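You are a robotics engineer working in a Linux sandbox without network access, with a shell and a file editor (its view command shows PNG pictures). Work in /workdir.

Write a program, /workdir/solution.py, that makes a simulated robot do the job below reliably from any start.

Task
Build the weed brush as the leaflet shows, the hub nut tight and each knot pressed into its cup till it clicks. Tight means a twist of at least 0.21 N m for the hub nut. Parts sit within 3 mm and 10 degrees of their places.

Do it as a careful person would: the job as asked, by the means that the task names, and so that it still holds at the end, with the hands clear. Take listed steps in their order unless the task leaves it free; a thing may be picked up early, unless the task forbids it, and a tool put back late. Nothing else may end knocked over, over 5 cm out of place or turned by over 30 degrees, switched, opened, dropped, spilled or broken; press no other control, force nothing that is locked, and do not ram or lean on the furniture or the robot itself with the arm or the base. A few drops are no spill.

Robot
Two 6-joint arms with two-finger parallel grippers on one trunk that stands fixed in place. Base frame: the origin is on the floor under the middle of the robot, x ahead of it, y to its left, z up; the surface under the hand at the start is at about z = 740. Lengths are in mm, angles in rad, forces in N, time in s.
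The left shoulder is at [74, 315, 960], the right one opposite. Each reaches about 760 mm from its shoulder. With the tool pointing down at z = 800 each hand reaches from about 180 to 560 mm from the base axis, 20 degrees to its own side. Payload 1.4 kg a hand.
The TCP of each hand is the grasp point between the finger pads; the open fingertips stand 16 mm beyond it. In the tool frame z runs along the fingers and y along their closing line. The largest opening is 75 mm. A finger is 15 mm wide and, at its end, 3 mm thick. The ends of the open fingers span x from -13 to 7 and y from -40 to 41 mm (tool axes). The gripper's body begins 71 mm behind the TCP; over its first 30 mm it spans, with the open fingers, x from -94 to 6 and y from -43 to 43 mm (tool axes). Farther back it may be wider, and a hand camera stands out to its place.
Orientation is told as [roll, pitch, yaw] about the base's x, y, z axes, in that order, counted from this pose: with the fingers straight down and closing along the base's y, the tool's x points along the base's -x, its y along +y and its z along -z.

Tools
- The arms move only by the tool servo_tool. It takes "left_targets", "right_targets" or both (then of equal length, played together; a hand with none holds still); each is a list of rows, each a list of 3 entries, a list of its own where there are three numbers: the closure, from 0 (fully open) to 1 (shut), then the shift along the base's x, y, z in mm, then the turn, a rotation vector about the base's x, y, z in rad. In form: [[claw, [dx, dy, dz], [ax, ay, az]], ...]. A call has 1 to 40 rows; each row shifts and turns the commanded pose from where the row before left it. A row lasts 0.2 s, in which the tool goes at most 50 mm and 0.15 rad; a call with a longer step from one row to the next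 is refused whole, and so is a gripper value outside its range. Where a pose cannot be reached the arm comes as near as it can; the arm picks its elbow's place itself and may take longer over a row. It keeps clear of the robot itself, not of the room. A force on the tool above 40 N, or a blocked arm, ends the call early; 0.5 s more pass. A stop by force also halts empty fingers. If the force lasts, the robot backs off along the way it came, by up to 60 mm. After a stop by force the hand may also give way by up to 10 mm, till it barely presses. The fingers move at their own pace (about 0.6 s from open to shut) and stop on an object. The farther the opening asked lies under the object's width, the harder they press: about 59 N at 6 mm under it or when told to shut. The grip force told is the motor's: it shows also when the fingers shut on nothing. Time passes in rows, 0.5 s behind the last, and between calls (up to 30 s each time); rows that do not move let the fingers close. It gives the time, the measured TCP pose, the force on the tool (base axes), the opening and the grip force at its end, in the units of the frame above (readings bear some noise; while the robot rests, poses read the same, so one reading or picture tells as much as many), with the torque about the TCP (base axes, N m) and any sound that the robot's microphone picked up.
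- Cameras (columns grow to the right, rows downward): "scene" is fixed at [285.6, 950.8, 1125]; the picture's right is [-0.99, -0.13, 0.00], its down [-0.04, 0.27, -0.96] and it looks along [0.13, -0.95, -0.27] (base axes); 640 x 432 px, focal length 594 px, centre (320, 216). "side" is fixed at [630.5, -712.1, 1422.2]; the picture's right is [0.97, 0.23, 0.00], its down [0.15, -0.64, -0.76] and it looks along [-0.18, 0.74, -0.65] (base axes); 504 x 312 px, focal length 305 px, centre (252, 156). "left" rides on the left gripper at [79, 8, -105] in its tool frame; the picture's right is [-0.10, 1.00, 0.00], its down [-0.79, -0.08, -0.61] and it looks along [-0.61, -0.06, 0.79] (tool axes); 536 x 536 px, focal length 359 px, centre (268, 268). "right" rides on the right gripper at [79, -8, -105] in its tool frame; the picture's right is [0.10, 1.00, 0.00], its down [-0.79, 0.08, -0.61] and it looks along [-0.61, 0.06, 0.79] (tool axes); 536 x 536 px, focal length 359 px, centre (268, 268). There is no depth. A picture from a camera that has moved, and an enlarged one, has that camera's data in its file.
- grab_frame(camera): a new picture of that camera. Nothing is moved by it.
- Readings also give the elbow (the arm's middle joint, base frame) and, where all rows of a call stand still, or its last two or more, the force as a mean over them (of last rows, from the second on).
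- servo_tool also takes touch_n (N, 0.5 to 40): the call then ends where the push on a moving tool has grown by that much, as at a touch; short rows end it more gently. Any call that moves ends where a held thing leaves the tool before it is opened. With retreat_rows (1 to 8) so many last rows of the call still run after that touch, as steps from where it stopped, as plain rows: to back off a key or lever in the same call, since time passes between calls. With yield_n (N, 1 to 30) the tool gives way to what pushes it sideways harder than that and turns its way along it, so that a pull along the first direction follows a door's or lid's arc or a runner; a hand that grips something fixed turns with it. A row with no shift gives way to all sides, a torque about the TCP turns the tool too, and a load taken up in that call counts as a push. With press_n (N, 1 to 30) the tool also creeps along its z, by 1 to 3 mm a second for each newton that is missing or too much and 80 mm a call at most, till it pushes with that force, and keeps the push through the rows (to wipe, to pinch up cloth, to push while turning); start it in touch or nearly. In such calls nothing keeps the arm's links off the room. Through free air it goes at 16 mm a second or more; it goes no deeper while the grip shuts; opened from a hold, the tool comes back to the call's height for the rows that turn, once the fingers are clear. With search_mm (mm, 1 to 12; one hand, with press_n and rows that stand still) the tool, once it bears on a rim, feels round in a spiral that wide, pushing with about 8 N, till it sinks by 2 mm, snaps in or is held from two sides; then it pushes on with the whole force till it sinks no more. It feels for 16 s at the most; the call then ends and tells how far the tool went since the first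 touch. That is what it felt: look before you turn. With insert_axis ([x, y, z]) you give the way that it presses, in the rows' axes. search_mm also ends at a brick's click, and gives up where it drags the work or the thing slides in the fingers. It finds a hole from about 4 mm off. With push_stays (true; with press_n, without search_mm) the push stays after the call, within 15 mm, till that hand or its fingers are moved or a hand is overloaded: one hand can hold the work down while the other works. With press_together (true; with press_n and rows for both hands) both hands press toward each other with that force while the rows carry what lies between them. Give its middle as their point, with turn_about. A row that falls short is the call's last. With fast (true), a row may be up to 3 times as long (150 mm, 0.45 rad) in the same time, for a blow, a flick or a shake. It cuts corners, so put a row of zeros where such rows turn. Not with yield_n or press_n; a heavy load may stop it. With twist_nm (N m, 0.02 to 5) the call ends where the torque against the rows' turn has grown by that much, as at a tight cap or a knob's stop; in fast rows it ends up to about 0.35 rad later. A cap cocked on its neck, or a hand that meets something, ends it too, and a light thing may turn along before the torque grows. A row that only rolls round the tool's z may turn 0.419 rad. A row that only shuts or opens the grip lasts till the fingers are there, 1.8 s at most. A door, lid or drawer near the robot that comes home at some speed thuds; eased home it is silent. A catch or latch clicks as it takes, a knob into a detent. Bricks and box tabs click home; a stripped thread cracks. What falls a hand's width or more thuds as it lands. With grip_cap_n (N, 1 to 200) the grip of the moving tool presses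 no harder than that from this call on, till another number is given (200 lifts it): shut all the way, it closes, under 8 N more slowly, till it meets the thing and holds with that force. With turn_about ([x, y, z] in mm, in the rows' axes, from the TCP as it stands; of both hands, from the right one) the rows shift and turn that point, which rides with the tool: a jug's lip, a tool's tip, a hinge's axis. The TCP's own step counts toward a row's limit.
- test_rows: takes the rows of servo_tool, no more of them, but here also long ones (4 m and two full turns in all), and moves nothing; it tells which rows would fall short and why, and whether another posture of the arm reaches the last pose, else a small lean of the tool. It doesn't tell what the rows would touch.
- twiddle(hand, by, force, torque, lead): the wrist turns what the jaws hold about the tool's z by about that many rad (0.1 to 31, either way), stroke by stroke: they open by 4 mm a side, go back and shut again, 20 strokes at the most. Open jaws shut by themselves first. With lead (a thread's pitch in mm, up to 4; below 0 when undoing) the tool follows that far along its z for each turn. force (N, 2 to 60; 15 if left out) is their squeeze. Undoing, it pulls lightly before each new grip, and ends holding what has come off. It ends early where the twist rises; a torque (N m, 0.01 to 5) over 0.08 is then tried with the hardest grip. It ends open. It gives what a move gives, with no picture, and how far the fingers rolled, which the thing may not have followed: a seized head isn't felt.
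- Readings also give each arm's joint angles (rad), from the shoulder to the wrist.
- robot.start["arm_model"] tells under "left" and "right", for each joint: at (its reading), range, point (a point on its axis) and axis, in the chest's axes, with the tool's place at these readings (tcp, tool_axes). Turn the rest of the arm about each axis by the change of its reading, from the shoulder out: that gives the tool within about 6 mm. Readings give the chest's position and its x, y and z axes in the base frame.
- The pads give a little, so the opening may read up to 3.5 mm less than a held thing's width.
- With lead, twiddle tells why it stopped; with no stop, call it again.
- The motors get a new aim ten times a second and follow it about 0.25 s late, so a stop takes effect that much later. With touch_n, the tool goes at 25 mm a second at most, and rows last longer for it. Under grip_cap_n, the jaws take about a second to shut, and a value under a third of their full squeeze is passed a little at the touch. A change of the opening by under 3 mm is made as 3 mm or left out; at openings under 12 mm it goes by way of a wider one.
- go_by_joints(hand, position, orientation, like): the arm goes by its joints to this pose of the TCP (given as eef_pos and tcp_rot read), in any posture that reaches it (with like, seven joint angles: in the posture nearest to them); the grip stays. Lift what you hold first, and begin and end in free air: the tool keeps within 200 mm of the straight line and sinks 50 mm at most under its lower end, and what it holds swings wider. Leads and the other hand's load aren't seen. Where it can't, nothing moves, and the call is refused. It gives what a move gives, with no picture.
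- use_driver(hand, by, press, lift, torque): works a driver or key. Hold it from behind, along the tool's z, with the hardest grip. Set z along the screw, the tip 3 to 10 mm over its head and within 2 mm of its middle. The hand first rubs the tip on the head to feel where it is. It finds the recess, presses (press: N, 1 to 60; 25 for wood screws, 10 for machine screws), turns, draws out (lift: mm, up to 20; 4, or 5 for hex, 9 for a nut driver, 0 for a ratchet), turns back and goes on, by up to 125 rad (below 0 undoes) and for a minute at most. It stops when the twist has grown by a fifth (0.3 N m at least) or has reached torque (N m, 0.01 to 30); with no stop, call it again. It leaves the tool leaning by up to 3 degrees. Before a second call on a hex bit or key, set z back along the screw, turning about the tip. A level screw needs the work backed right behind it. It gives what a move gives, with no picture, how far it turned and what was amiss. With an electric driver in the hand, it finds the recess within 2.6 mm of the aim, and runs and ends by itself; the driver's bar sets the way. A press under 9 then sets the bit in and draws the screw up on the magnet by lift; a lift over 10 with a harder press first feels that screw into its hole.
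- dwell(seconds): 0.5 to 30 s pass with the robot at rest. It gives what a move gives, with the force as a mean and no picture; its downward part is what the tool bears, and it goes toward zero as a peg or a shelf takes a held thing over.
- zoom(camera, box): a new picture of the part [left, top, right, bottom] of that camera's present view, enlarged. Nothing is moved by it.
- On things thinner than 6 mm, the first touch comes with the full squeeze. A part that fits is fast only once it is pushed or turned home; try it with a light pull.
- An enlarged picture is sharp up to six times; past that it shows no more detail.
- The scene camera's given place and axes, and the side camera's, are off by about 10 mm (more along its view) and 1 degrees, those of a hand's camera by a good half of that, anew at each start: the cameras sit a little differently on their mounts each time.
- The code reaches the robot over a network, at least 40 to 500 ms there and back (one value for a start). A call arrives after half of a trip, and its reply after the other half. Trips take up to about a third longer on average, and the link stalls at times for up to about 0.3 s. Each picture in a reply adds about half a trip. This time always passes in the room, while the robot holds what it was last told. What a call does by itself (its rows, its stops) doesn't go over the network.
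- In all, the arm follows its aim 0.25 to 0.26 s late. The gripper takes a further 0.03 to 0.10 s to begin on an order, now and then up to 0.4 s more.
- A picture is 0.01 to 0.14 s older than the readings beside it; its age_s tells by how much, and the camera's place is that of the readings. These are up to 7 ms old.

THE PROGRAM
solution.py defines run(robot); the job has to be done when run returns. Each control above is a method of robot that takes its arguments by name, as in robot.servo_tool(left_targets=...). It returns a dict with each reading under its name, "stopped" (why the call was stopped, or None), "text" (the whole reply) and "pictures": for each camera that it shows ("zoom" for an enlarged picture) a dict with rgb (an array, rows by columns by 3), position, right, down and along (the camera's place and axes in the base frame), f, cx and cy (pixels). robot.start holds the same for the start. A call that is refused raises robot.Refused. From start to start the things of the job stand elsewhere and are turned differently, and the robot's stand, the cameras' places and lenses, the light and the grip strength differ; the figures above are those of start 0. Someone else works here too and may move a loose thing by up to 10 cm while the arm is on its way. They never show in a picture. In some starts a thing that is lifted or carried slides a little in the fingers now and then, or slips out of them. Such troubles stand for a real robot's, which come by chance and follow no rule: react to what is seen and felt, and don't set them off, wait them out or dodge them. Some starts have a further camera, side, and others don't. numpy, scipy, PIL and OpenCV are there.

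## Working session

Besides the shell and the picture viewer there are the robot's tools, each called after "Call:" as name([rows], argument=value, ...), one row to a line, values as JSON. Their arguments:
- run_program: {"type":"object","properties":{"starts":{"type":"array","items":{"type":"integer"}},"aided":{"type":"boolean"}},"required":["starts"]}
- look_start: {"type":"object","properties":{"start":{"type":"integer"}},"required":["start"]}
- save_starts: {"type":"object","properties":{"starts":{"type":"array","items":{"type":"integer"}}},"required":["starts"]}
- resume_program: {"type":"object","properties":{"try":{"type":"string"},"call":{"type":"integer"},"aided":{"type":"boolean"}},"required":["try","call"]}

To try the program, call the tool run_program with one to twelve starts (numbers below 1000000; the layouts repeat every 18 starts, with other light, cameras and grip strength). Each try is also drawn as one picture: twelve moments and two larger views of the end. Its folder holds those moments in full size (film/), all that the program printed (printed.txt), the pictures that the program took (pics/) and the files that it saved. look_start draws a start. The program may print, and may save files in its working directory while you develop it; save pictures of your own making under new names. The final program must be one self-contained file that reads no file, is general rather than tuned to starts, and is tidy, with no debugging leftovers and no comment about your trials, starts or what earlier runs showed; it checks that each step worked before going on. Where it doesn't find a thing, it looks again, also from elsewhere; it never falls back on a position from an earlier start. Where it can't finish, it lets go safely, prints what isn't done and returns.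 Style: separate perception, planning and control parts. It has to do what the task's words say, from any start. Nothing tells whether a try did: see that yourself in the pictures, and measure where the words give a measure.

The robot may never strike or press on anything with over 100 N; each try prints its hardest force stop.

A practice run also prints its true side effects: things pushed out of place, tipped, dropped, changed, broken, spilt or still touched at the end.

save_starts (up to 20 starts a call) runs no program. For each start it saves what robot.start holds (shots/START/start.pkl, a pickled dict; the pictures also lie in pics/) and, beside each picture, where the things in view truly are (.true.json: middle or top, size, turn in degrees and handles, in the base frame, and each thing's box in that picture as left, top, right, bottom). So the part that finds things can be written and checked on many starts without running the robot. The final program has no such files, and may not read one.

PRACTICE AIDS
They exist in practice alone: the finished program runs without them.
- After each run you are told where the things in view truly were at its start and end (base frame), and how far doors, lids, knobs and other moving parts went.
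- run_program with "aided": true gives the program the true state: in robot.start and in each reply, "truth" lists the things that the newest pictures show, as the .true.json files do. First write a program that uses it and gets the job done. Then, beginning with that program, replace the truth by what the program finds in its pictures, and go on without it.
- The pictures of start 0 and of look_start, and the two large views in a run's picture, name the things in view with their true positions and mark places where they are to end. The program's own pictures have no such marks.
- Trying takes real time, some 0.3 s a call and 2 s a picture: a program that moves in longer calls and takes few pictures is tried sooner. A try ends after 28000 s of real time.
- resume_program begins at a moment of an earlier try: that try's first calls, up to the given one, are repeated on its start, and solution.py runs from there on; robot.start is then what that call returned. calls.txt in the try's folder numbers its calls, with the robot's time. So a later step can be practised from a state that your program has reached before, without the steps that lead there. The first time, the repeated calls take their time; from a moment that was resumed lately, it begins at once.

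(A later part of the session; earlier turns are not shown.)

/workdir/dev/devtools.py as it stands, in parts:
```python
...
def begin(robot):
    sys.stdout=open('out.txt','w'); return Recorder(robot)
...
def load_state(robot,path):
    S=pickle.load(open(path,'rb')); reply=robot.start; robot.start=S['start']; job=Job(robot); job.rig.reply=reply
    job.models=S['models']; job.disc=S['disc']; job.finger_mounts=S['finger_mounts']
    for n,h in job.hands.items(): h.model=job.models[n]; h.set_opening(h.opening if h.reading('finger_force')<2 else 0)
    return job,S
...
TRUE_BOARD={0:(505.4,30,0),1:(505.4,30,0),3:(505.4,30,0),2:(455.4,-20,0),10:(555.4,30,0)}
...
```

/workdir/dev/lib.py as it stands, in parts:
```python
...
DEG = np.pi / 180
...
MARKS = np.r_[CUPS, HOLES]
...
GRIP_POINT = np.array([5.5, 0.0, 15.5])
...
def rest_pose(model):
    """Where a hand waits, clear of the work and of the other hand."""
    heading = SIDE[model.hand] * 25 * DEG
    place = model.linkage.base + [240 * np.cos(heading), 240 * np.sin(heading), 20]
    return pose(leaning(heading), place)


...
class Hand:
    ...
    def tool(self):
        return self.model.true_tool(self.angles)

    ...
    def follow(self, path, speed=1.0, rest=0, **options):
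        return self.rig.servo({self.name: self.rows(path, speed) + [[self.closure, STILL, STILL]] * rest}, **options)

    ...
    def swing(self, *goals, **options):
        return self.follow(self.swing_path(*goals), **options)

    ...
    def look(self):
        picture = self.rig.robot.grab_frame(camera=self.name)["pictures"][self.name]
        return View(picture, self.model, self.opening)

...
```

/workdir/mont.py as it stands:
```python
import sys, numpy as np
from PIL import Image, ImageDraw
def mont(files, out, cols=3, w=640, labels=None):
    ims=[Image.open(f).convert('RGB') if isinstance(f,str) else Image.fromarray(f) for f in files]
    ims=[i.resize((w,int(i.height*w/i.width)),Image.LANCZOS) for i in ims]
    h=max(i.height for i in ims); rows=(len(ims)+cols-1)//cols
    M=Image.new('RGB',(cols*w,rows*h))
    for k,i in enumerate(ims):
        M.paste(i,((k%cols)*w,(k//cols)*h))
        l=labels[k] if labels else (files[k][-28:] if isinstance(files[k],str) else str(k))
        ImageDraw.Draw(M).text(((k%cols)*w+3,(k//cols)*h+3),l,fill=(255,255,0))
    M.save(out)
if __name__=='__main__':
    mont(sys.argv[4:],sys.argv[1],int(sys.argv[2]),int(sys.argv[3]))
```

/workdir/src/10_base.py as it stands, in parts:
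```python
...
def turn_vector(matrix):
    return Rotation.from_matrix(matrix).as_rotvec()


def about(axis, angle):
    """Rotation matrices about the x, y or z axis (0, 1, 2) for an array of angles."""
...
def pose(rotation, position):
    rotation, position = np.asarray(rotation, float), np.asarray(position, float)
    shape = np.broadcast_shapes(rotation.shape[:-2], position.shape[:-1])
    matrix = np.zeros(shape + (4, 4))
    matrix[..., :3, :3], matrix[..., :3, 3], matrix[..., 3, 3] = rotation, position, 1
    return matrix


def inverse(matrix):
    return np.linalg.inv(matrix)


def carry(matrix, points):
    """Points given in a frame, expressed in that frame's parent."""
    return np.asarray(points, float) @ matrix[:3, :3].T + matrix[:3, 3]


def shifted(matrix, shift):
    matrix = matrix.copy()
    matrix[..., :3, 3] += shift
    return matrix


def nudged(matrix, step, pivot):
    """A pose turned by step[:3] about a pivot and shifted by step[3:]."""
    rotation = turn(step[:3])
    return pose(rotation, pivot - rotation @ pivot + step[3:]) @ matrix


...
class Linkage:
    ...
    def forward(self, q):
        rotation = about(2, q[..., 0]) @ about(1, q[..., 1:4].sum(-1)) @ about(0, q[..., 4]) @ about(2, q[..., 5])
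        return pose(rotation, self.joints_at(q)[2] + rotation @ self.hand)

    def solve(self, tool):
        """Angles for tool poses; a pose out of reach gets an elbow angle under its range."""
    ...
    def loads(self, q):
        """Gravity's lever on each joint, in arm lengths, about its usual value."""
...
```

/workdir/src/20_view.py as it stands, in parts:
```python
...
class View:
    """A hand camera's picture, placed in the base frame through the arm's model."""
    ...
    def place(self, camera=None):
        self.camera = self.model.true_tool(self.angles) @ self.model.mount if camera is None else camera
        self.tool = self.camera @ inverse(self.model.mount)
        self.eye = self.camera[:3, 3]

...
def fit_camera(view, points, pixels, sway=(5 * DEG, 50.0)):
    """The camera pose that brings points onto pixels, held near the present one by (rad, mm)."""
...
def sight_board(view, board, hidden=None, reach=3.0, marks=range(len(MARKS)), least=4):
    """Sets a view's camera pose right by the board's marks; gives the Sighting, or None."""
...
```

```bash
cd /workdir; cut -c1-220 runs/008_start3/out.txt | awk 'NR>2' | grep -v "l\[2\] .* w=4[12]" ; ls runs/008_start3/pics; python3 mont.py tmp/a.png 4 450 $(ls runs/008_start3/pics/*.png | tail -8)
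```

```text
  #4 t=120.2  l[1] p=[408.4, 227.9, 821.2] F=[-0.6, 0.2, -0.4] w=42.0/0.1   
  #5 t=121.0  l[1] p=[408.0, 226.7, 821.3] F=[-1.6, 0.7, -0.1] w=42.0/0.1   
  #6 t=121.8  l[1] p=[408.8, 227.1, 821.3] F=[-2.7, 1.0, -0.1] w=42.0/0.0   
  #7 t=124.2  l[2] p=[410.3, 226.7, 822.8] F=[0.0, 0.4, 0.2] w=23.2/9.4 {'grip_cap_n': 10}  
  #8 t=125.3 dwell {'seconds': 0.5}  
Z 72 [ 0.78 -0.47 71.79] 23.2
  #10 t=127.3  l[1] p=[411.9, 226.6, 820.2] F=[1.0, -0.6, 1.0] w=42.3/0.1   
  #11 t=128.1  l[1] p=[407.7, 227.5, 815.7] F=[0.0, 0.2, 0.2] w=42.3/0.0   
  #12 t=128.9  l[1] p=[408.7, 227.6, 816.2] F=[-0.9, -0.3, 0.2] w=42.3/0.0   
  #13 t=129.7  l[1] p=[408.7, 227.0, 817.0] F=[-0.3, -0.3, 0.2] w=42.3/0.0   
  #14 t=132.1  l[2] p=[408.2, 227.3, 816.2] F=[0.1, 0.4, 0.7] w=23.2/13.7 {'grip_cap_n': 10}  
  #15 t=133.2 dwell {'seconds': 0.5}  
Z 66 [-1.32  0.19 65.12] 23.2
  #17 t=135.2  l[1] p=[411.4, 226.6, 810.2] F=[-1.1, 0.3, 0.1] w=42.3/0.1   
  #18 t=136.0  l[1] p=[408.7, 227.6, 805.9] F=[1.5, 0.1, -0.7] w=42.3/0.0   
  #19 t=136.8  l[1] p=[408.3, 226.9, 807.3] F=[0.3, -0.4, -1.2] w=42.3/0.1   
  #20 t=137.5  l[1] p=[408.5, 227.2, 808.6] F=[-0.3, -0.5, -0.1] w=42.3/0.1   
  #21 t=139.9  l[2] p=[408.8, 226.9, 810.1] F=[0.6, 0.5, 0.6] w=23.2/13.2 {'grip_cap_n': 10}  
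  #22 t=141.0 dwell {'seconds': 0.5}  
Z 58 [-0.72 -0.21 59.19] 23.2
  #25 t=143.2  l[1] p=[412.1, 226.4, 804.5] F=[0.2, 1.0, 0.6] w=42.0/0.1   
  #26 t=144.0  l[1] p=[408.0, 228.1, 798.4] F=[2.9, 0.8, -1.1] w=42.0/0.0   
  #27 t=144.8  l[1] p=[408.2, 226.5, 799.8] F=[-1.5, 0.2, -1.1] w=42.0/0.1   
  #28 t=145.6  l[1] p=[410.9, 227.6, 801.4] F=[-1.3, 0.1, 0.1] w=42.0/0.1   
  #29 t=147.8  l[2] p=[410.4, 227.7, 801.3] F=[-1.0, -0.1, -0.1] w=22.3/6.4 {'grip_cap_n': 10}  
  #30 t=148.8 dwell {'seconds': 0.5}  
Z 50 [ 0.88  0.64 50.25] 22.3
  #32 t=150.8  l[1] p=[410.6, 227.0, 794.3] F=[0.7, 0.6, 1.1] w=42.3/0.1   
  #33 t=151.6  l[1] p=[408.0, 227.7, 791.7] F=[0.3, 0.1, 1.0] w=42.3/0.0   
  #34 t=152.4  l[1] p=[408.0, 226.7, 792.5] F=[-2.2, 0.2, 0.1] w=42.3/0.1   
  #35 t=153.2  l[1] p=[409.3, 226.7, 792.3] F=[-0.1, 1.0, 0.3] w=42.3/0.1   
  #36 t=155.8  l[2] p=[409.5, 226.5, 791.7] F=[0.4, -0.8, 1.2] w=20.9/12.2 {'grip_cap_n': 10}  
  #37 t=156.9 dwell {'seconds': 0.5}  
Z 42 [-0.03 -0.55 40.7 ] 20.9
  #39 t=158.9  l[1] p=[411.6, 226.9, 787.4] F=[-0.4, 0.0, 0.0] w=41.8/0.1   
  #40 t=159.7  l[1] p=[408.2, 228.3, 784.2] F=[1.0, -0.4, -0.5] w=41.8/0.0   
  #41 t=160.5  l[1] p=[407.9, 227.4, 784.3] F=[-0.3, 0.4, 0.8] w=41.8/0.0   
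  #42 t=161.3  l[1] p=[409.0, 226.4, 785.0] F=[-0.5, 0.6, 0.1] w=41.8/0.0   
  #43 t=163.7  l[2] p=[409.5, 226.2, 784.2] F=[1.1, 0.5, 1.3] w=20.0/10.7 {'grip_cap_n': 10}  
  #44 t=165.0 dwell {'seconds': 0.5}  
Z 34 [-0.04 -0.82 33.17] 20.0
  #48 t=168.2  l[1] p=[410.1, 226.5, 807.7] F=[1.3, 0.2, -1.1] w=41.8/0.1   
  #49 t=169.0  l[1] p=[409.7, 228.0, 807.7] F=[-1.7, 0.6, 0.0] w=41.8/0.0   
  #50 t=169.8  l[1] p=[409.1, 226.2, 807.9] F=[-1.2, 1.2, 0.0] w=41.8/0.0   
  #51 t=170.9  l[2] p=[409.4, 226.9, 807.7] F=[1.0, -0.3, 0.4] w=22.3/55.1 {'grip_cap_n': 200}  
  #52 t=172.7  l[6] p=[408.1, 227.6, 885.2] F=[-1.3, 0.0, -0.3] w=22.3/55.4   
TCP [408.65 225.19 883.01] {'name': 'white knot', 'centre': [409.0, 225.0, 856.0], 'yaw': -90.0, 'tilt': 0}
  #54 t=175.1  l[10] p=[471.3, 104.7, 909.3] F=[4.5, -2.2, 1.2] w=22.3/55.1   ['left hand out of reach, approached as far as the arm can: row 7 (row 7: joint 4 at its end (1 is at the shoulder); short by 11.0 mm and 0.01
  #55 t=176.6  l[5] p=[454.9, 68.1, 862.9] F=[-4.0, 1.1, 0.4] w=22.3/54.8   
  #56 t=177.6  l[4] p=[455.4, 67.7, 861.2] F=[1.5, -0.7, 0.3] w=22.3/55.5   ['left hand out of reach, approached as far as the arm can: row 2 (row 2: joint 4 at its end (1 is at the shoulder); short by 4.0 mm and 0.017 r
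  #57 t=179.0  l[4] p=[455.1, 66.1, 862.7] F=[-1.5, 0.5, -0.5] w=22.3/55.1   
  #58 t=180.4  l[4] p=[454.9, 67.0, 860.4] F=[-0.9, 0.9, -0.9] w=22.3/54.8   
  #60 t=181.5  l[2] p=[459.4, 64.2, 839.9] F=[1.0, -0.5, 0.1] w=22.3/54.6   
  #61 t=182.3  l[1] p=[455.4, 66.4, 830.9] F=[-2.1, 1.1, 0.4] w=22.3/55.0   
  #62 t=183.1  l[1] p=[457.3, 64.1, 833.5] F=[-2.9, 1.0, 0.0] w=22.3/54.8   
  #63 t=183.9  l[1] p=[457.5, 64.8, 835.3] F=[-3.0, 1.9, -1.1] w=22.3/55.2   
TCP [456.97  58.12 831.6 ] {'name': 'white knot', 'centre': [449.0, 63.0, 803.0], 'yaw': -108.0, 'tilt': 0}
CALL 64
  #65 t=185.2  l[3] p=[456.6, 65.0, 833.2] F=[-2.9, 2.0, 0.2] w=22.3/55.3   
   rel [-0.84  0.35 58.41]
  #66 t=186.4  l[3] p=[458.4, 63.7, 833.0] F=[0.5, 0.4, -1.1] w=22.3/55.4   
   rel [ 0.96 -0.98 58.31]
  #67 t=187.6  l[3] p=[458.0, 63.3, 832.9] F=[-2.5, 2.1, 0.5] w=22.3/55.3   
   rel [ 0.53 -1.39 58.24]
  #68 t=188.8  l[3] p=[459.4, 62.9, 830.7] F=[-3.9, 2.6, 0.5] w=22.3/55.4   
   rel [ 1.93 -1.78 56.12]
  #69 t=190.0  l[3] p=[459.3, 62.9, 825.1] F=[-2.8, 2.3, 0.1] w=22.3/54.7   
   rel [ 1.81 -1.71 50.56]
  #70 t=191.2  l[3] p=[459.2, 63.1, 824.6] F=[-1.9, 2.1, -1.0] w=22.3/55.4   
   rel [ 1.71 -1.49 50.06]
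  #71 t=192.4  l[3] p=[460.0, 62.5, 823.0] F=[1.2, -1.6, -0.2] w=22.3/54.9   
   rel [ 2.52 -2.1  48.38]
  #72 t=193.6  l[3] p=[459.5, 62.8, 821.8] F=[-1.1, 1.0, 1.2] w=22.3/55.2   
   rel [ 2.01 -1.78 47.18]
  #73 t=194.8  l[3] p=[459.4, 63.2, 821.6] F=[-0.6, -0.1, 1.5] w=22.3/55.6   
   rel [ 1.91 -1.36 47.02]
  #74 t=196.0  l[3] p=[459.3, 63.3, 821.4] F=[-0.3, 0.8, 2.1] w=22.3/54.9   
   rel [ 1.81 -1.25 46.83]
  #75 t=197.2  l[3] p=[458.6, 63.0, 821.0] F=[-0.8, 0.6, 3.5] w=22.3/55.5   
   rel [ 1.09 -1.56 46.43]
  #76 t=198.3  l[3] p=[458.5, 63.1, 820.9] F=[0.0, 0.1, 3.2] w=22.3/55.0   
   rel [ 0.99 -1.45 46.33]
  #77 t=199.5  l[3] p=[458.4, 63.2, 820.8] F=[0.4, 0.4, 4.3] w=22.3/55.3   
   rel [ 0.89 -1.35 46.23]
  #78 t=200.7  l[3] p=[458.2, 63.2, 820.7] F=[0.1, -1.2, 4.8] w=22.3/54.4   
   rel [ 0.69 -1.34 46.17]
TCP [457.6   56.66 817.17] {'name': 'white knot', 'centre': [456.0, 58.0, 791.0], 'yaw': -108.0, 'tilt': 1}
time_s: 200.7
left_eef_pos: [458.2, 63.2, 820.7]
left_tcp_rot: [-0.015, 0.052, -0.541]
left_wrist_force: [0.1, -1.2, 4.8]
left_mean force: [0.47, -0.46, 5.07]
left_moment: [-0.01, 0.02, -0.01]
left_grip_width: 22.3
left_finger_force: 54.4
left_joint angles: [0.532, 1.22, 0.0, 0.562, 1.414, 1.557, -0.009]
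left_elbow: [290.8, 164.0, 1050.9]
right_eef_pos: [278.2, -393.8, 981.4]
right_tcp_rot: [0.033, 0.016, -0.381]
right_wrist_force: [0.5, 0.2, -0.2]
right_mean force: [0.29, -0.03, -0.3]
right_moment: [0.0, 0.01, -0.03]
right_grip_width: 75.1
right_finger_force: 0.0
right_joint angles: [-0.421, 0.051, 0.0, 1.772, 1.337, 1.539, -0.04]
right_elbow: [91.1, -314.0, 1223.9]
left joints allow a turn about the tool's z of: [2.094, -2.094]
chest position: [-0.1, -0.1, 960.1]
chest axes: [[1.0, 0.0, 0.0001], [0.0, 1.0, 0.0], [-0.0001, 0.0, 1.0]]
086_left.json
086_left.png
110_left.json
110_left.png
135_left.json
135_left.png
144_left.json
144_left.png
151_left.json
151_left.png
156_left.json
156_left.png
173_left.json
173_left.png
174_zoom.json
174_zoom.png
```

View /workdir/tmp/a.png

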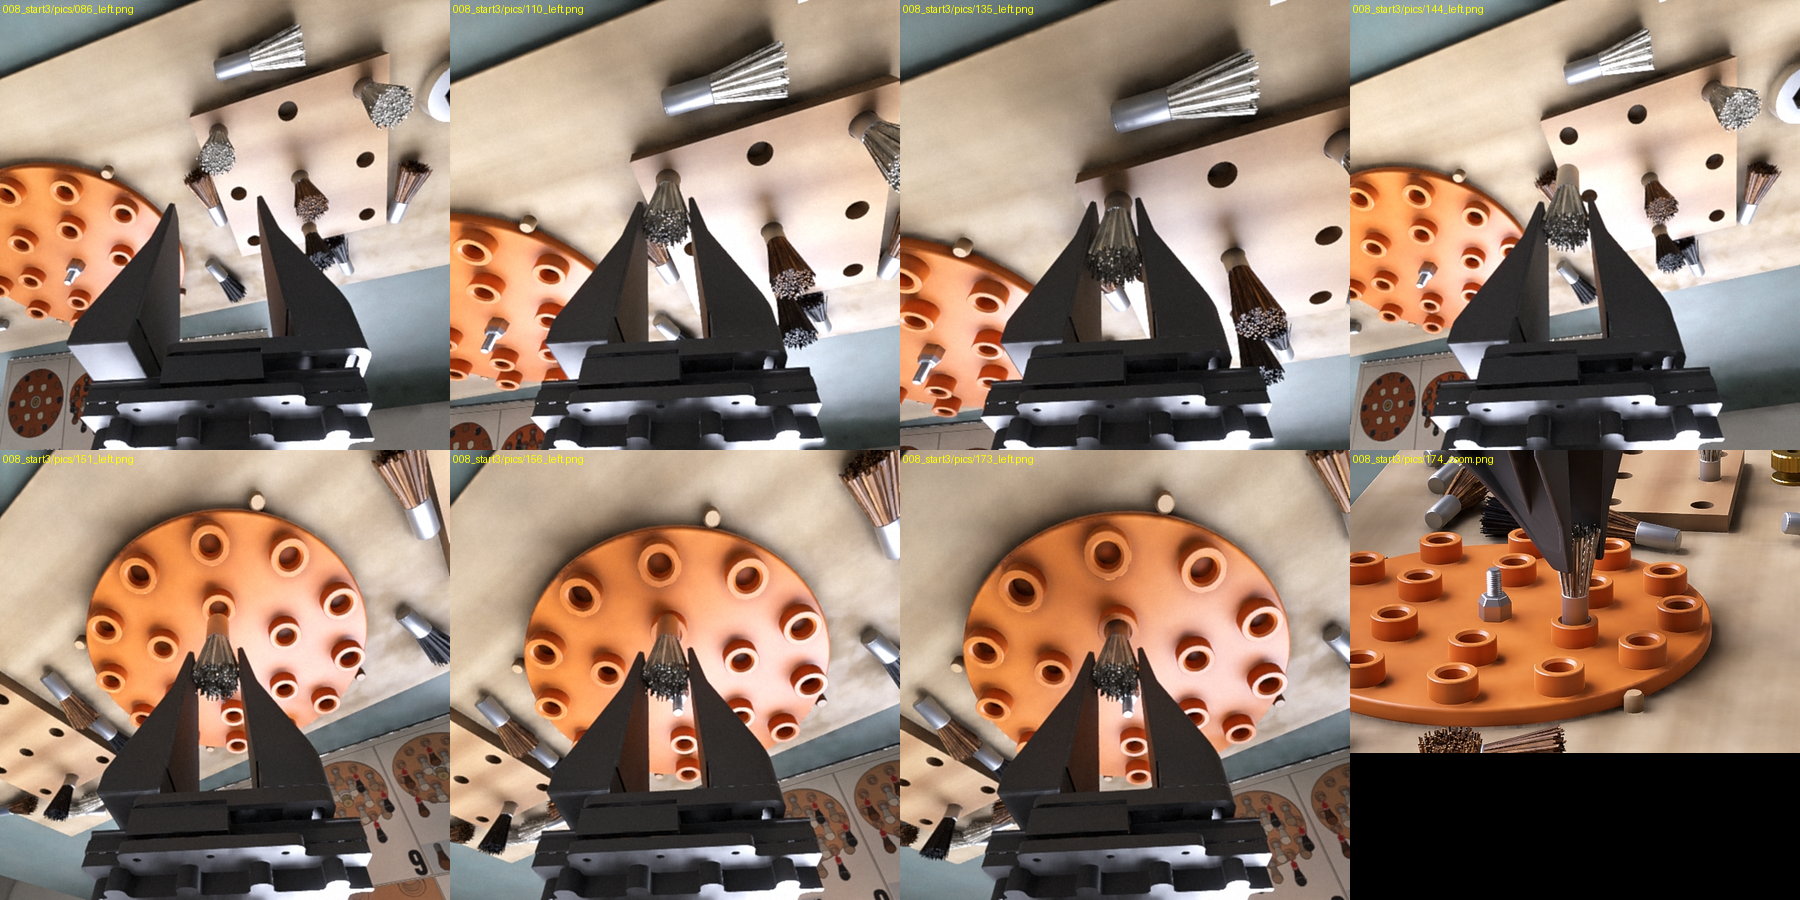

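```bash
cd /workdir; cat >> dev/devtools.py <<'E'
def load_pic(path):
    import json; from PIL import Image
    j=json.load(open(path[:-4]+'.json')); j['rgb']=np.array(Image.open(path).convert('RGB')); return j
E
cat runs/008_start3/pics/156_left.json | head -c 600; echo; cat > tmp/e.py <<'E'
import sys; sys.path.insert(0,'/workdir/dev')
from devtools import *
S=pickle.load(open('tmp/cal3.pkl','rb')); m=S['models']['left']; B=S['disc']
for f in sorted(glob.glob('runs/008_start3/pics/*left.png')):
    v=View(load_pic(f),m,22); T0=v.tool.copy(); x=sight_board(v,B,reach=8)
    if x: print(f[-12:],len(x.marks),v.angles/DEG,'tcp true-model',v.tool[:3,3]-T0[:3,3],turn_vector(v.tool[:3,:3]@T0[:3,:3].T)/DEG)
E
./py tmp/e.py
```

```text
{"position": [400.7, 109.0, 940.4], "right": [0.5935, 0.8045, -0.0224], "down": [0.6763, -0.4834, 0.556], "along": [0.4364, -0.3451, -0.8309], "f": 359.0, "cx": 268.0, "cy": 268.0, "age_s": 0.039}
086_left.png 12 [-11.51  35.04  81.49  67.23   0.79   0.56] tcp true-model [-0.27  0.67  0.47] [0.01 0.03 0.  ]
110_left.png 6 [-11.64  40.29  90.44  52.87   0.63   0.62] tcp true-model [-0.88  0.22  0.54] [-0.06  0.07 -0.04]
135_left.png 5 [-11.68  43.59  91.31  49.14   0.74   0.38] tcp true-model [-1.04  0.52  0.7 ] [ 0.02  0.06 -0.02]
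144_left.png 13 [-11.6   34.92  81.51  67.79   0.57   0.76] tcp true-model [-0.27  0.28  0.27] [-0.06  0.02 -0.11]
151_left.png 13 [-30.31  67.09  28.44  86.91   1.03   0.91] tcp true-model [-4.8   2.71 -0.87] [ 0.23 -0.01  0.04]
173_left.png 12 [-30.53  69.72  32.48  80.76   0.88   0.47] tcp true-model [-2.93  2.5   0.61] [0.27 0.14 0.05]
```

```bash
cd /workdir; cat > tmp/e.py <<'E'
import sys; sys.path.insert(0,'/workdir/dev')
from devtools import *
S=pickle.load(open('tmp/cal3.pkl','rb')); m=S['models']['left']; B=S['disc']
print(m.linkage.bend/DEG,m.linkage.low/DEG,m.linkage.high/DEG)
for x in S['sightings']:
    if x.view.model.hand=='left': print(x.view.angles/DEG,len(x.marks))
v=View(load_pic('runs/008_start3/pics/156_left.png'),m,22); T0=v.tool.copy(); v.place(shifted(v.camera,[-7,4,0])); x=sight_board(v,B,reach=5)
print(v.angles/DEG,len(x.marks),'tcp true-model',v.tool[:3,3]-T0[:3,3],turn_vector(v.tool[:3,:3]@T0[:3,:3].T)/DEG)
print(S['start']['arm_model']['left'])
E
./py tmp/e.py; sed -n '/#54/,/#63/p' runs/008_start3/out.txt | cut -c1-420
```

```text
13.765984528442539 [-173.    -88.     13.77  -88.    -88.   -118.  ] [148. 118. 175.  88.  88. 118.]
[-35.94  25.64  58.65  80.7    0.4    0.52] 24
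[-32.92  18.53  71.25  72.52  -0.    -0.04] 26
[-43.81  23.87  77.12  63.27 -11.57  49.75] 21
[-49.92  14.53 105.07  41.   -19.9   95.11] 19
[-24.17  12.6  100.34  42.54  14.57  39.88] 23
[-32.48   9.02 109.79  28.87  -0.28  -0.17] 23
[-37.96  17.1   96.33  41.49 -12.11 -45.03] 21
[-16.92  16.28  96.93  47.16  14.72 -94.92] 17
[-30.97  42.4   61.76  60.76   0.35 -15.24] 19
[ 2.71 21.18 90.45 76.01  0.95  0.54] 9
[ 2.21 46.73 49.7  83.19  0.84  0.51] 7
[-11.79  38.39  65.85  71.56   1.05  40.12] 14
[-25.52  29.55  77.86  79.87   0.69   1.12] 18
[ -2.75  39.01  68.83  75.8    0.84 -59.59] 7
[-3.9  40.42 67.05 80.01  0.9  70.37] 11
[-30.39  71.32  26.36  86.25   0.86   0.55] 11 tcp true-model [-7.79  4.77 -1.52] [0.25 0.09 0.01]
{'at': [0.12566, 0.03543, 0.0, 1.64846, 1.46817, 1.56608, 0.12636], 'range': [[-2.58309, 3.01942], [-1.53589, 2.05949], [0.0, 0.0], [0.03491, 3.05433], [-1.53589, 1.53589], [0.03491, 3.10669], [-2.05949, 2.05949]], 'point': [[60.0, 300.0, -40.9], [79.8, 297.5, 0.0], [79.8, 297.5, 0.0], [89.1, 296.3, 263.8], [337.4, 264.9, 295.8], [375.8, 260.1, 221.4], [336.2, 264.9, 186.5]], 'axis': [[0.0, 0.0, -1.0], [0.1253, 0.9921, 0.0], [0.0, 0.0, 0.0], [0.1253, 0.9921, 0.0], [0.1253, 0.9921, 0.0], [0.9921, -0.1253, -0.0104], [0.0109, 0.0033, 0.9999]], 'slides': [False, False, False, False, False, False, False], 'tcp': [290.8, 264.5, 56.0], 'tool_axes': [[-0.9999, -0.0006, 0.0109], [-0.0007, 1.0, -0.0033], [-0.0109, -0.0033, -0.9999]]}
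  #54 t=175.1  l[10] p=[471.3, 104.7, 909.3] F=[4.5, -2.2, 1.2] w=22.3/55.1   ['left hand out of reach, approached as far as the arm can: row 7 (row 7: joint 4 at its end (1 is at the shoulder); short by 11.0 mm and 0.017 rad)']
  #55 t=176.6  l[5] p=[454.9, 68.1, 862.9] F=[-4.0, 1.1, 0.4] w=22.3/54.8   
  #56 t=177.6  l[4] p=[455.4, 67.7, 861.2] F=[1.5, -0.7, 0.3] w=22.3/55.5   ['left hand out of reach, approached as far as the arm can: row 2 (row 2: joint 4 at its end (1 is at the shoulder); short by 4.0 mm and 0.017 rad)']
  #57 t=179.0  l[4] p=[455.1, 66.1, 862.7] F=[-1.5, 0.5, -0.5] w=22.3/55.1   
  #58 t=180.4  l[4] p=[454.9, 67.0, 860.4] F=[-0.9, 0.9, -0.9] w=22.3/54.8   
  #60 t=181.5  l[2] p=[459.4, 64.2, 839.9] F=[1.0, -0.5, 0.1] w=22.3/54.6   
  #61 t=182.3  l[1] p=[455.4, 66.4, 830.9] F=[-2.1, 1.1, 0.4] w=22.3/55.0   
  #62 t=183.1  l[1] p=[457.3, 64.1, 833.5] F=[-2.9, 1.0, 0.0] w=22.3/54.8   
  #63 t=183.9  l[1] p=[457.5, 64.8, 835.3] F=[-3.0, 1.9, -1.1] w=22.3/55.2   
```

```bash
cd /workdir; cat > tmp/err.py <<'E'
import sys; sys.path.insert(0,'/workdir/dev')
from devtools import *
D={}
for s in (1,3,0,2,10):
    S=pickle.load(open(f'tmp/cal{s}.pkl','rb')); x,y,a=TRUE_BOARD[s]; B=pose(np.eye(3),[x,y,771]); M=B@inverse(S['disc'])
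    if s==3:
        for f,sh in (('086',0),('144',0),('151',0),('156',1),('173',0)):
            v=View(load_pic(f'runs/008_start3/pics/{f}_left.png'),S['models']['left'],22); v.place(shifted(v.camera,np.array([-7,4,0])*sh)); S['sightings'].append(sight_board(v,S['disc'],reach=7))
    for si in S['sightings']:
        v=si.view; v.place(); v.place(M@v.camera); P=carry(B,MARKS[si.marks]); c=fit_camera(v,P,si.pixels,sway=(3*DEG,30))
        h=v.model.hand; T=c@inverse(S['finger_mounts'][h]); told=v.model.linkage.forward(v.angles)
        D.setdefault((s,h),[]).append((v.angles,told,T,len(si.marks),v.model.linkage))
pickle.dump(D,open('tmp/errs.pkl','wb'))
for k in ((3,'left'),(1,'left')):
    print(k)
    for q,told,T,n,L in D[k]:
        R=about(2,-q[0]); print(np.round(q/DEG).astype(int),n,'dp',R@(T[:3,3]-told[:3,3]),'dR',R@turn_vector(T[:3,:3]@told[:3,:3].T)/DEG)
E
./py tmp/err.py
```

```text
(3, 'left')
[-36  26  59  81   0   1] 24 dp [ 4.26 -9.18  2.61] dR [ 1.17 -3.83  0.76]
[-33  19  71  73   0   0] 26 dp [ 3.19 -9.85  3.35] dR [ 1.06 -3.94  0.56]
[-44  24  77  63 -12  50] 21 dp [  3.17 -10.1    3.45] dR [ 0.98 -4.    0.64]
[-50  15 105  41 -20  95] 19 dp [ 1.97 -9.5   6.57] dR [ 0.72 -3.84  0.46]
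[-24  13 100  43  15  40] 23 dp [ 0.33 -7.21  5.88] dR [ 0.73 -3.81  0.66]
[-32   9 110  29   0   0] 23 dp [ 1.07 -6.9   7.32] dR [ 0.74 -3.8   0.86]
[-38  17  96  41 -12 -45] 21 dp [ 2.47 -7.24  5.62] dR [ 0.89 -3.73  0.78]
[-17  16  97  47  15 -95] 17 dp [-1.11 -5.03  5.7 ] dR [ 0.81 -3.41  0.52]
[-31  42  62  61   0 -15] 19 dp [ 2.15 -6.37  2.07] dR [ 1.12 -3.68  0.83]
[ 3 21 90 76  1  1] 9 dp [ 1.04  2.41 -3.56] dR [ 0.67 -4.39  0.43]
[ 2 47 50 83  1  1] 7 dp [ 1.03  1.36 -1.85] dR [ 0.47 -3.99  0.46]
[-12  38  66  72   1  40] 14 dp [ 0.68 -1.58  0.8 ] dR [ 0.54 -4.06  0.61]
[-26  30  78  80   1   1] 18 dp [ 2.15 -5.24 -3.84] dR [ 1.3  -4.4   0.55]
[ -3  39  69  76   1 -60] 7 dp [ 0.56 -1.54 -1.28] dR [ 0.85 -3.85  0.3 ]
[-4 40 67 80  1 70] 11 dp [ 0.95  0.56 -1.43] dR [ 0.26 -4.31  0.44]
[-12  35  81  67   1   1] 12 dp [ 0.52 -1.61 -1.75] dR [ 0.92 -4.13  0.5 ]
[-12  35  82  68   1   1] 13 dp [ 0.59 -2.02 -2.07] dR [ 0.86 -4.17  0.38]
[-30  67  28  87   1   1] 13 dp [-2.57 -6.38 -4.35] dR [ 1.39 -3.82  0.54]
[-30  71  26  86   1   1] 11 dp [-6.33 -5.96 -5.51] dR [ 1.38 -3.74  0.5 ]
[-31  70  32  81   1   0] 12 dp [-1.1  -5.31 -3.1 ] dR [ 1.36 -3.67  0.54]
(1, 'left')
[-36  27  56  81   1   0] 20 dp [-9.81  6.95 -4.84] dR [-1.99  3.66  3.88]
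[-33  29  58  72   0   0] 20 dp [-8.2   5.42 -6.07] dR [-2.36  3.7   3.29]
[-43  45  44  75 -12  50] 19 dp [-12.96  11.29  -9.75] dR [-2.18  3.09  3.64]
[-49  30  85  45 -20  95] 17 dp [-12.05  16.87 -14.07] dR [-2.71  3.    3.06]
[-26  28  79  48  14  40] 18 dp [-8.2   6.21 -7.02] dR [-2.85  4.5   2.99]
[-32  24  91  33   1   0] 19 dp [-6.38  9.45 -9.53] dR [-2.95  3.82  2.84]
[-38  32  74  48 -12 -45] 15 dp [-5.76 12.05 -8.88] dR [-2.58  3.29  3.1 ]
[-19  31  77  52  15 -95] 15 dp [ 1.22  9.76 -3.65] dR [-2.67  5.25  3.15]
[-31  53  46  61   0 -15] 14 dp [-6.65 10.5  -5.68] dR [-2.38  4.    3.58]
[ 3 28 78 80 -2  3] 11 dp [ 1.46 -0.23  1.39] dR [-2.12  2.95  4.72]
[ 1 47 46 83 -2  3] 6 dp [-1.56  1.25 -1.39] dR [-2.7   3.37  4.28]
[-13  40  60  73  -2  43] 14 dp [-6.46  5.86 -4.1 ] dR [-2.77  3.22  4.11]
[-27  29  76  78  -2   4] 17 dp [-5.5   7.69 -0.28] dR [-1.42  2.95  4.57]
[ -6  38  68  74  -2 -57] 8 dp [2.04 3.49 0.31] dR [-2.12  3.4   4.2 ]
[-4 43 59 81 -2 73] 13 dp [-4.97  3.42 -2.65] dR [-2.55  2.93  4.36]
```

```bash
cd /workdir; cat > tmp/err2.py <<'E'
import sys; sys.path.insert(0,'/workdir/dev')
from devtools import *
D=pickle.load(open('tmp/errs.pkl','rb'))
def jac(L,q):
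    T=L.forward(q); J=np.zeros((len(q),6,6))
    for i in range(6):
        d=np.zeros(6); d[i]=1e-5; U=L.forward(q+d)
        J[:,:3,i]=(U[:,:3,3]-T[:,:3,3])/1e-5; J[:,3:,i]=turn_vector(U[:,:3,:3]@T[:,:3,:3].transpose(0,2,1))/1e-5
    return J
for k,rows in D.items():
    q=np.array([r[0] for r in rows]); T=np.array([r[2] for r in rows]); L=rows[0][4]; n=np.array([r[3] for r in rows]); w=np.where(n>=10,1,.4)[:,None]
    J=jac(L,q); J[:,:3]/=1000
    out=[]
    for lam in (None,0.0,0.01,0.02,0.05):
        def res(x,raw=False):
            qq=q+x[:6]*DEG+x[6:12]*DEG*L.loads(q)
            if lam is None: P=shifted(L.forward(qq),x[12:15])
            else:
                e=np.r_[x[12:15]/1000,0,0,0]; dq=np.einsum('nji,nj->ni',J,np.linalg.solve(J@J.transpose(0,2,1)+lam**2*np.eye(6),np.broadcast_to(e,(len(q),6))[...,None])[...,0]); P=L.forward(qq+dq)
            P=P@nudged(np.eye(4),np.r_[x[15:18]*DEG,x[18:21]],GRIP_POINT)
            dp=T[:,:3,3]-P[:,:3,3]; dr=turn_vector(T[:,:3,:3]@P[:,:3,:3].transpose(0,2,1))/DEG
            if raw: return dp,dr
            return np.r_[(dp*w/.5).ravel(),(dr*w/.15).ravel(),x[:6]/3,x[6:12]/[.01,.5,.5,.5,.5,.01],x[15:21]/.3]
        r=least_squares(res,np.zeros(21),loss='soft_l1',f_scale=2); dp,dr=res(r.x,True); out.append(r.cost)
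        if lam is None: x0=r.x
        if k==(3,'left'): print('  ',lam,r.x[:15],dp[-3:].ravel())
    ref=np.array([0,20,90,70,0,0])*DEG
    print(k,np.array(out),'off',x0[:6],'sag',x0[7:11],'c',x0[12:15],'Jd',(L.forward(ref+x0[:6]*DEG)-L.forward(ref))[:3,3])
E
./py tmp/err2.py
```

```text
(1, 'left') [104.72 113.65 114.57 117.4  135.45] off [ 0.92 -0.06 -1.24  4.88  2.04 -3.62] sag [ 0.2   0.15  1.25 -0.9 ] c [13.88  3.96 -9.49] Jd [-14.4   -3.85   9.24]
(1, 'right') [122.98 125.48 125.72 126.55 133.43] off [-0.57  0.29 -0.21  2.76 -0.48 -1.15] sag [ 0.31  1.53  1.14 -0.49] c [ 8.78  2.99 -3.45] Jd [-10.62  -2.55   1.65]
   None [ -0.06   0.68  -0.76  -3.52  -0.78  -0.4    0.     0.27   1.11   0.17  -1.13   0.   -17.53   0.42   2.12] [-2.48  2.22 -0.28 -5.25  4.37 -0.93 -0.48  2.37  1.23]
   0.0 [  0.06  -0.14   0.46  -4.14  -0.88  -0.29  -0.     0.37   0.49   0.61  -0.55   0.   -14.93  -1.92   2.4 ] [ 0.4  -0.19  0.08  0.03  0.47 -0.37  0.51  1.07  0.49]
   0.01 [  0.03   0.24  -0.16  -3.86  -0.86  -0.33   0.     0.2    0.76   0.46  -0.82  -0.   -16.46  -0.84   2.14] [ 0.27  0.12  0.03 -1.2   1.45 -0.62  1.06  0.97  0.75]
   0.02 [ -0.09   0.75  -0.71  -3.67  -0.84  -0.44   0.     0.23   1.05   0.23  -1.26  -0.   -17.87   0.71   2.95] [-2.86  2.51 -0.4  -6.12  4.94 -1.17 -0.16  2.23  1.27]
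   0.05 [  0.1    0.26   0.17  -3.93  -0.85  -0.24   0.     0.92   0.35   0.46  -0.96   0.   -17.16  -1.74   2.97] [ -9.74   6.52  -1.33 -13.3    9.16  -1.64  -6.78   6.1    1.11]
(3, 'left') [138.65  79.46  87.61 152.93 280.01] off [-0.06  0.68 -0.76 -3.52 -0.78 -0.4 ] sag [ 0.27  1.11  0.17 -1.13] c [-17.53   0.42   2.12] Jd [18.18  1.63 -2.99]
(3, 'right') [76.27 77.45 76.94 75.56 69.48] off [ 0.03  0.29 -0.5  -0.76  1.94  1.8 ] sag [ 0.13  0.53  1.15 -0.53] c [-5.96  3.74 -0.38] Jd [ 5.47 -4.09 -0.2 ]
(0, 'left') [120.8  121.   121.05 121.21 121.59] off [ 0.61 -0.08  0.03  0.99  1.07  1.04] sag [ 0.32 -0.18  1.23 -0.47] c [ 2.13 -1.3  -3.05] Jd [-4.26  1.01  1.11]
(0, 'right') [83.75 83.59 83.36 82.72 79.25] off [ 0.09  0.19 -1.05  1.3   1.52 -1.92] sag [ 0.16  0.26  0.83 -0.68] c [-1.03  3.76 -5.82] Jd [-0.59 -5.37  3.9 ]
(2, 'left') [45.34 47.02 46.8  46.16 43.42] off [-0.05 -0.09  0.33 -2.16 -1.51 -1.02] sag [ 0.23  0.29  0.83 -0.17] c [-8.91 -3.31  0.82] Jd [ 7.57  3.33 -2.22]
(2, 'right') [54.24 55.89 55.63 54.91 52.22] off [-0.08 -0.05 -0.06 -1.59  1.26 -0.68] sag [ 0.1   0.35  0.93 -0.43] c [-7.93  3.79 -0.88] Jd [ 6.99 -4.66 -0.59]
(10, 'left') [61.28 65.81 64.78 62.8  73.26] off [ 0.37  0.14 -0.48 -1.91  0.29  1.04] sag [ 0.2  -0.01  0.76 -0.63] c [-11.19  -1.85  -1.14] Jd [10.23  2.06 -0.3 ]
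(10, 'right') [58.39 58.48 58.56 58.84 60.62] off [-0.09  0.04 -0.25  1.06  0.75 -3.57] sag [ 0.33  0.19  0.71 -0.52] c [ 2.99  4.59 -2.64] Jd [-3.23 -5.43  1.54]
```

```bash
cd /workdir; cat > solution.py <<'E'
import sys; sys.path.insert(0,'/workdir/dev')
from devtools import *
def run(robot):
    R=begin(robot); s=int(os.getcwd().split('start')[-1]); job,S=load_state(R,f'/workdir/tmp/cal{s}.pkl'); views=[]
    for n,h in job.hands.items():
        L=h.model.linkage; hd=np.arctan2(job.disc[1,3]-L.base[1],job.disc[0,3]-L.base[0])
        for slope,z,knees in ((168,880,(60,45,35,28,22,17,13,25)),(150,900,(20,30,50))):
            for knee in knees:
                q=np.array([hd,0,knee*DEG+L.bend,0,0,0]); 
                best=min(np.arange(20,90,.2)*DEG,key=lambda a:abs(L.forward(np.array([hd,a,q[2],slope*DEG-a-q[2],0,0]))[2,3]-z))
                q[1]=best; q[3]=slope*DEG-best-q[2]
                h.follow(np.linspace(h.angles,q,25),rest=5); views.append(h.look())
        h.swing(shifted(h.tool,[-60,0,60]),rest_pose(h.model))
    pickle.dump(views,open('views.pkl','wb'))
E
```

```text
(no output)
```

Call:
resume_program(try="007_start1", call=65)

```text
start 1: the program ran to its end; ended at 176 s after 46 calls; force stops 0; side effects: none; picture: runs/009_start1/film.png
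truly, at the start (base frame, mm): drive hub middle [340.0, 378.0, 756.0], turned -109.0 degrees; hub nut middle [587.0, -284.0, 759.0], turned -159.0 degrees; white knot middle [541.0, 181.0, 758.0], turned 89.0 degrees; white knot middle [586.0, 255.0, 758.0], turned 107.0 degrees; white knot middle [572.0, 294.0, 758.0], turned -11.0 degrees; white knot middle [410.0, -165.0, 779.0], turned -90.0 degrees; white knot middle [410.0, -221.0, 779.0], turned -90.0 degrees; white knot middle [563.0, -378.0, 758.0], turned -97.0 degrees; brown knot middle [418.0, 181.0, 758.0], turned 119.0 degrees; brown knot middle [597.0, 186.0, 758.0], turned -48.0 degrees; brown knot middle [470.0, 337.0, 779.0], turned -90.0 degrees; brown knot middle [465.0, -131.0, 758.0], turned 69.0 degrees; brown knot middle [470.0, -221.0, 779.0], turned -90.0 degrees; brown knot middle [401.0, -360.0, 758.0], turned 43.0 degrees; black knot middle [530.0, 225.0, 779.0], turned -90.0 degrees; black knot middle [470.0, 225.0, 780.0], turned 2.0 degrees
truly, at the end (base frame, mm): drive hub middle [340.0, 378.0, 756.0], turned -109.0 degrees; hub nut middle [587.0, -284.0, 759.0], turned -159.0 degrees; white knot middle [541.0, 181.0, 758.0], turned 89.0 degrees; white knot middle [586.0, 255.0, 758.0], turned 107.0 degrees; white knot middle [572.0, 294.0, 758.0], turned -11.0 degrees; white knot middle [410.0, -165.0, 779.0], turned -90.0 degrees; white knot middle [410.0, -221.0, 779.0], turned -90.0 degrees; white knot middle [563.0, -378.0, 758.0], turned -97.0 degrees; brown knot middle [418.0, 181.0, 758.0], turned 119.0 degrees; brown knot middle [597.0, 186.0, 758.0], turned -48.0 degrees; brown knot middle [470.0, 337.0, 779.0], turned -90.0 degrees; brown knot middle [465.0,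 -131.0, 758.0], turned 69.0 degrees; brown knot middle [470.0, -221.0, 779.0], turned -90.0 degrees; brown knot middle [401.0, -360.0, 758.0], turned 43.0 degrees; black knot middle [530.0, 225.0, 779.0], turned -90.0 degrees; black knot middle [470.0, 225.0, 780.0], turned 2.0 degrees
```

Call:
resume_program(try="007_start3", call=65)

```text
start 3: the program ran to its end; ended at 179 s after 46 calls; force stops 0; side effects: none; picture: runs/010_start3/film.png
truly, at the start (base frame, mm): drive hub middle [433.0, 404.0, 756.0], turned -123.0 degrees; hub nut middle [356.0, -261.0, 759.0], turned 12.0 degrees; white knot middle [410.0, 225.0, 779.0], turned -90.0 degrees; white knot middle [368.0, 267.0, 758.0], turned -163.0 degrees; white knot middle [410.0, 337.0, 779.0], turned -90.0 degrees; white knot middle [586.0, -231.0, 758.0], turned 4.0 degrees; white knot middle [410.0, -221.0, 779.0], turned -90.0 degrees; white knot middle [591.0, -282.0, 758.0], turned -31.0 degrees; brown knot middle [470.0, 197.0, 758.0], turned 77.0 degrees; brown knot middle [470.0, 281.0, 779.0], turned -90.0 degrees; brown knot middle [519.0, 371.0, 758.0], turned 59.0 degrees; brown knot middle [449.0, -117.0, 758.0], turned 93.0 degrees; brown knot middle [572.0, -162.0, 758.0], turned 150.0 degrees; brown knot middle [531.0, -351.0, 758.0], turned -173.0 degrees; black knot middle [579.0, 177.0, 758.0], turned 124.0 degrees; black knot middle [530.0, 281.0, 779.0], turned -90.0 degrees
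truly, at the end (base frame, mm): drive hub middle [433.0, 404.0, 756.0], turned -123.0 degrees; hub nut middle [356.0, -261.0, 759.0], turned 12.0 degrees; white knot middle [410.0, 225.0, 779.0], turned -90.0 degrees; white knot middle [368.0, 267.0, 758.0], turned -163.0 degrees; white knot middle [410.0, 337.0, 779.0], turned -90.0 degrees; white knot middle [586.0, -231.0, 758.0], turned 4.0 degrees; white knot middle [410.0, -221.0, 779.0], turned -90.0 degrees; white knot middle [591.0, -282.0, 758.0], turned -31.0 degrees; brown knot middle [470.0, 197.0, 758.0], turned 77.0 degrees; brown knot middle [470.0, 281.0, 779.0], turned -90.0 degrees; brown knot middle [519.0, 371.0, 758.0], turned 59.0 degrees; brown knot middle [449.0, -117.0, 758.0], turned 93.0 degrees; brown knot middle [572.0, -162.0, 758.0], turned 150.0 degrees; brown knot middle [531.0, -351.0, 758.0], turned -173.0 degrees; black knot middle [579.0, 177.0, 758.0], turned 124.0 degrees; black knot middle [530.0, 281.0, 779.0], turned -90.0 degrees
```

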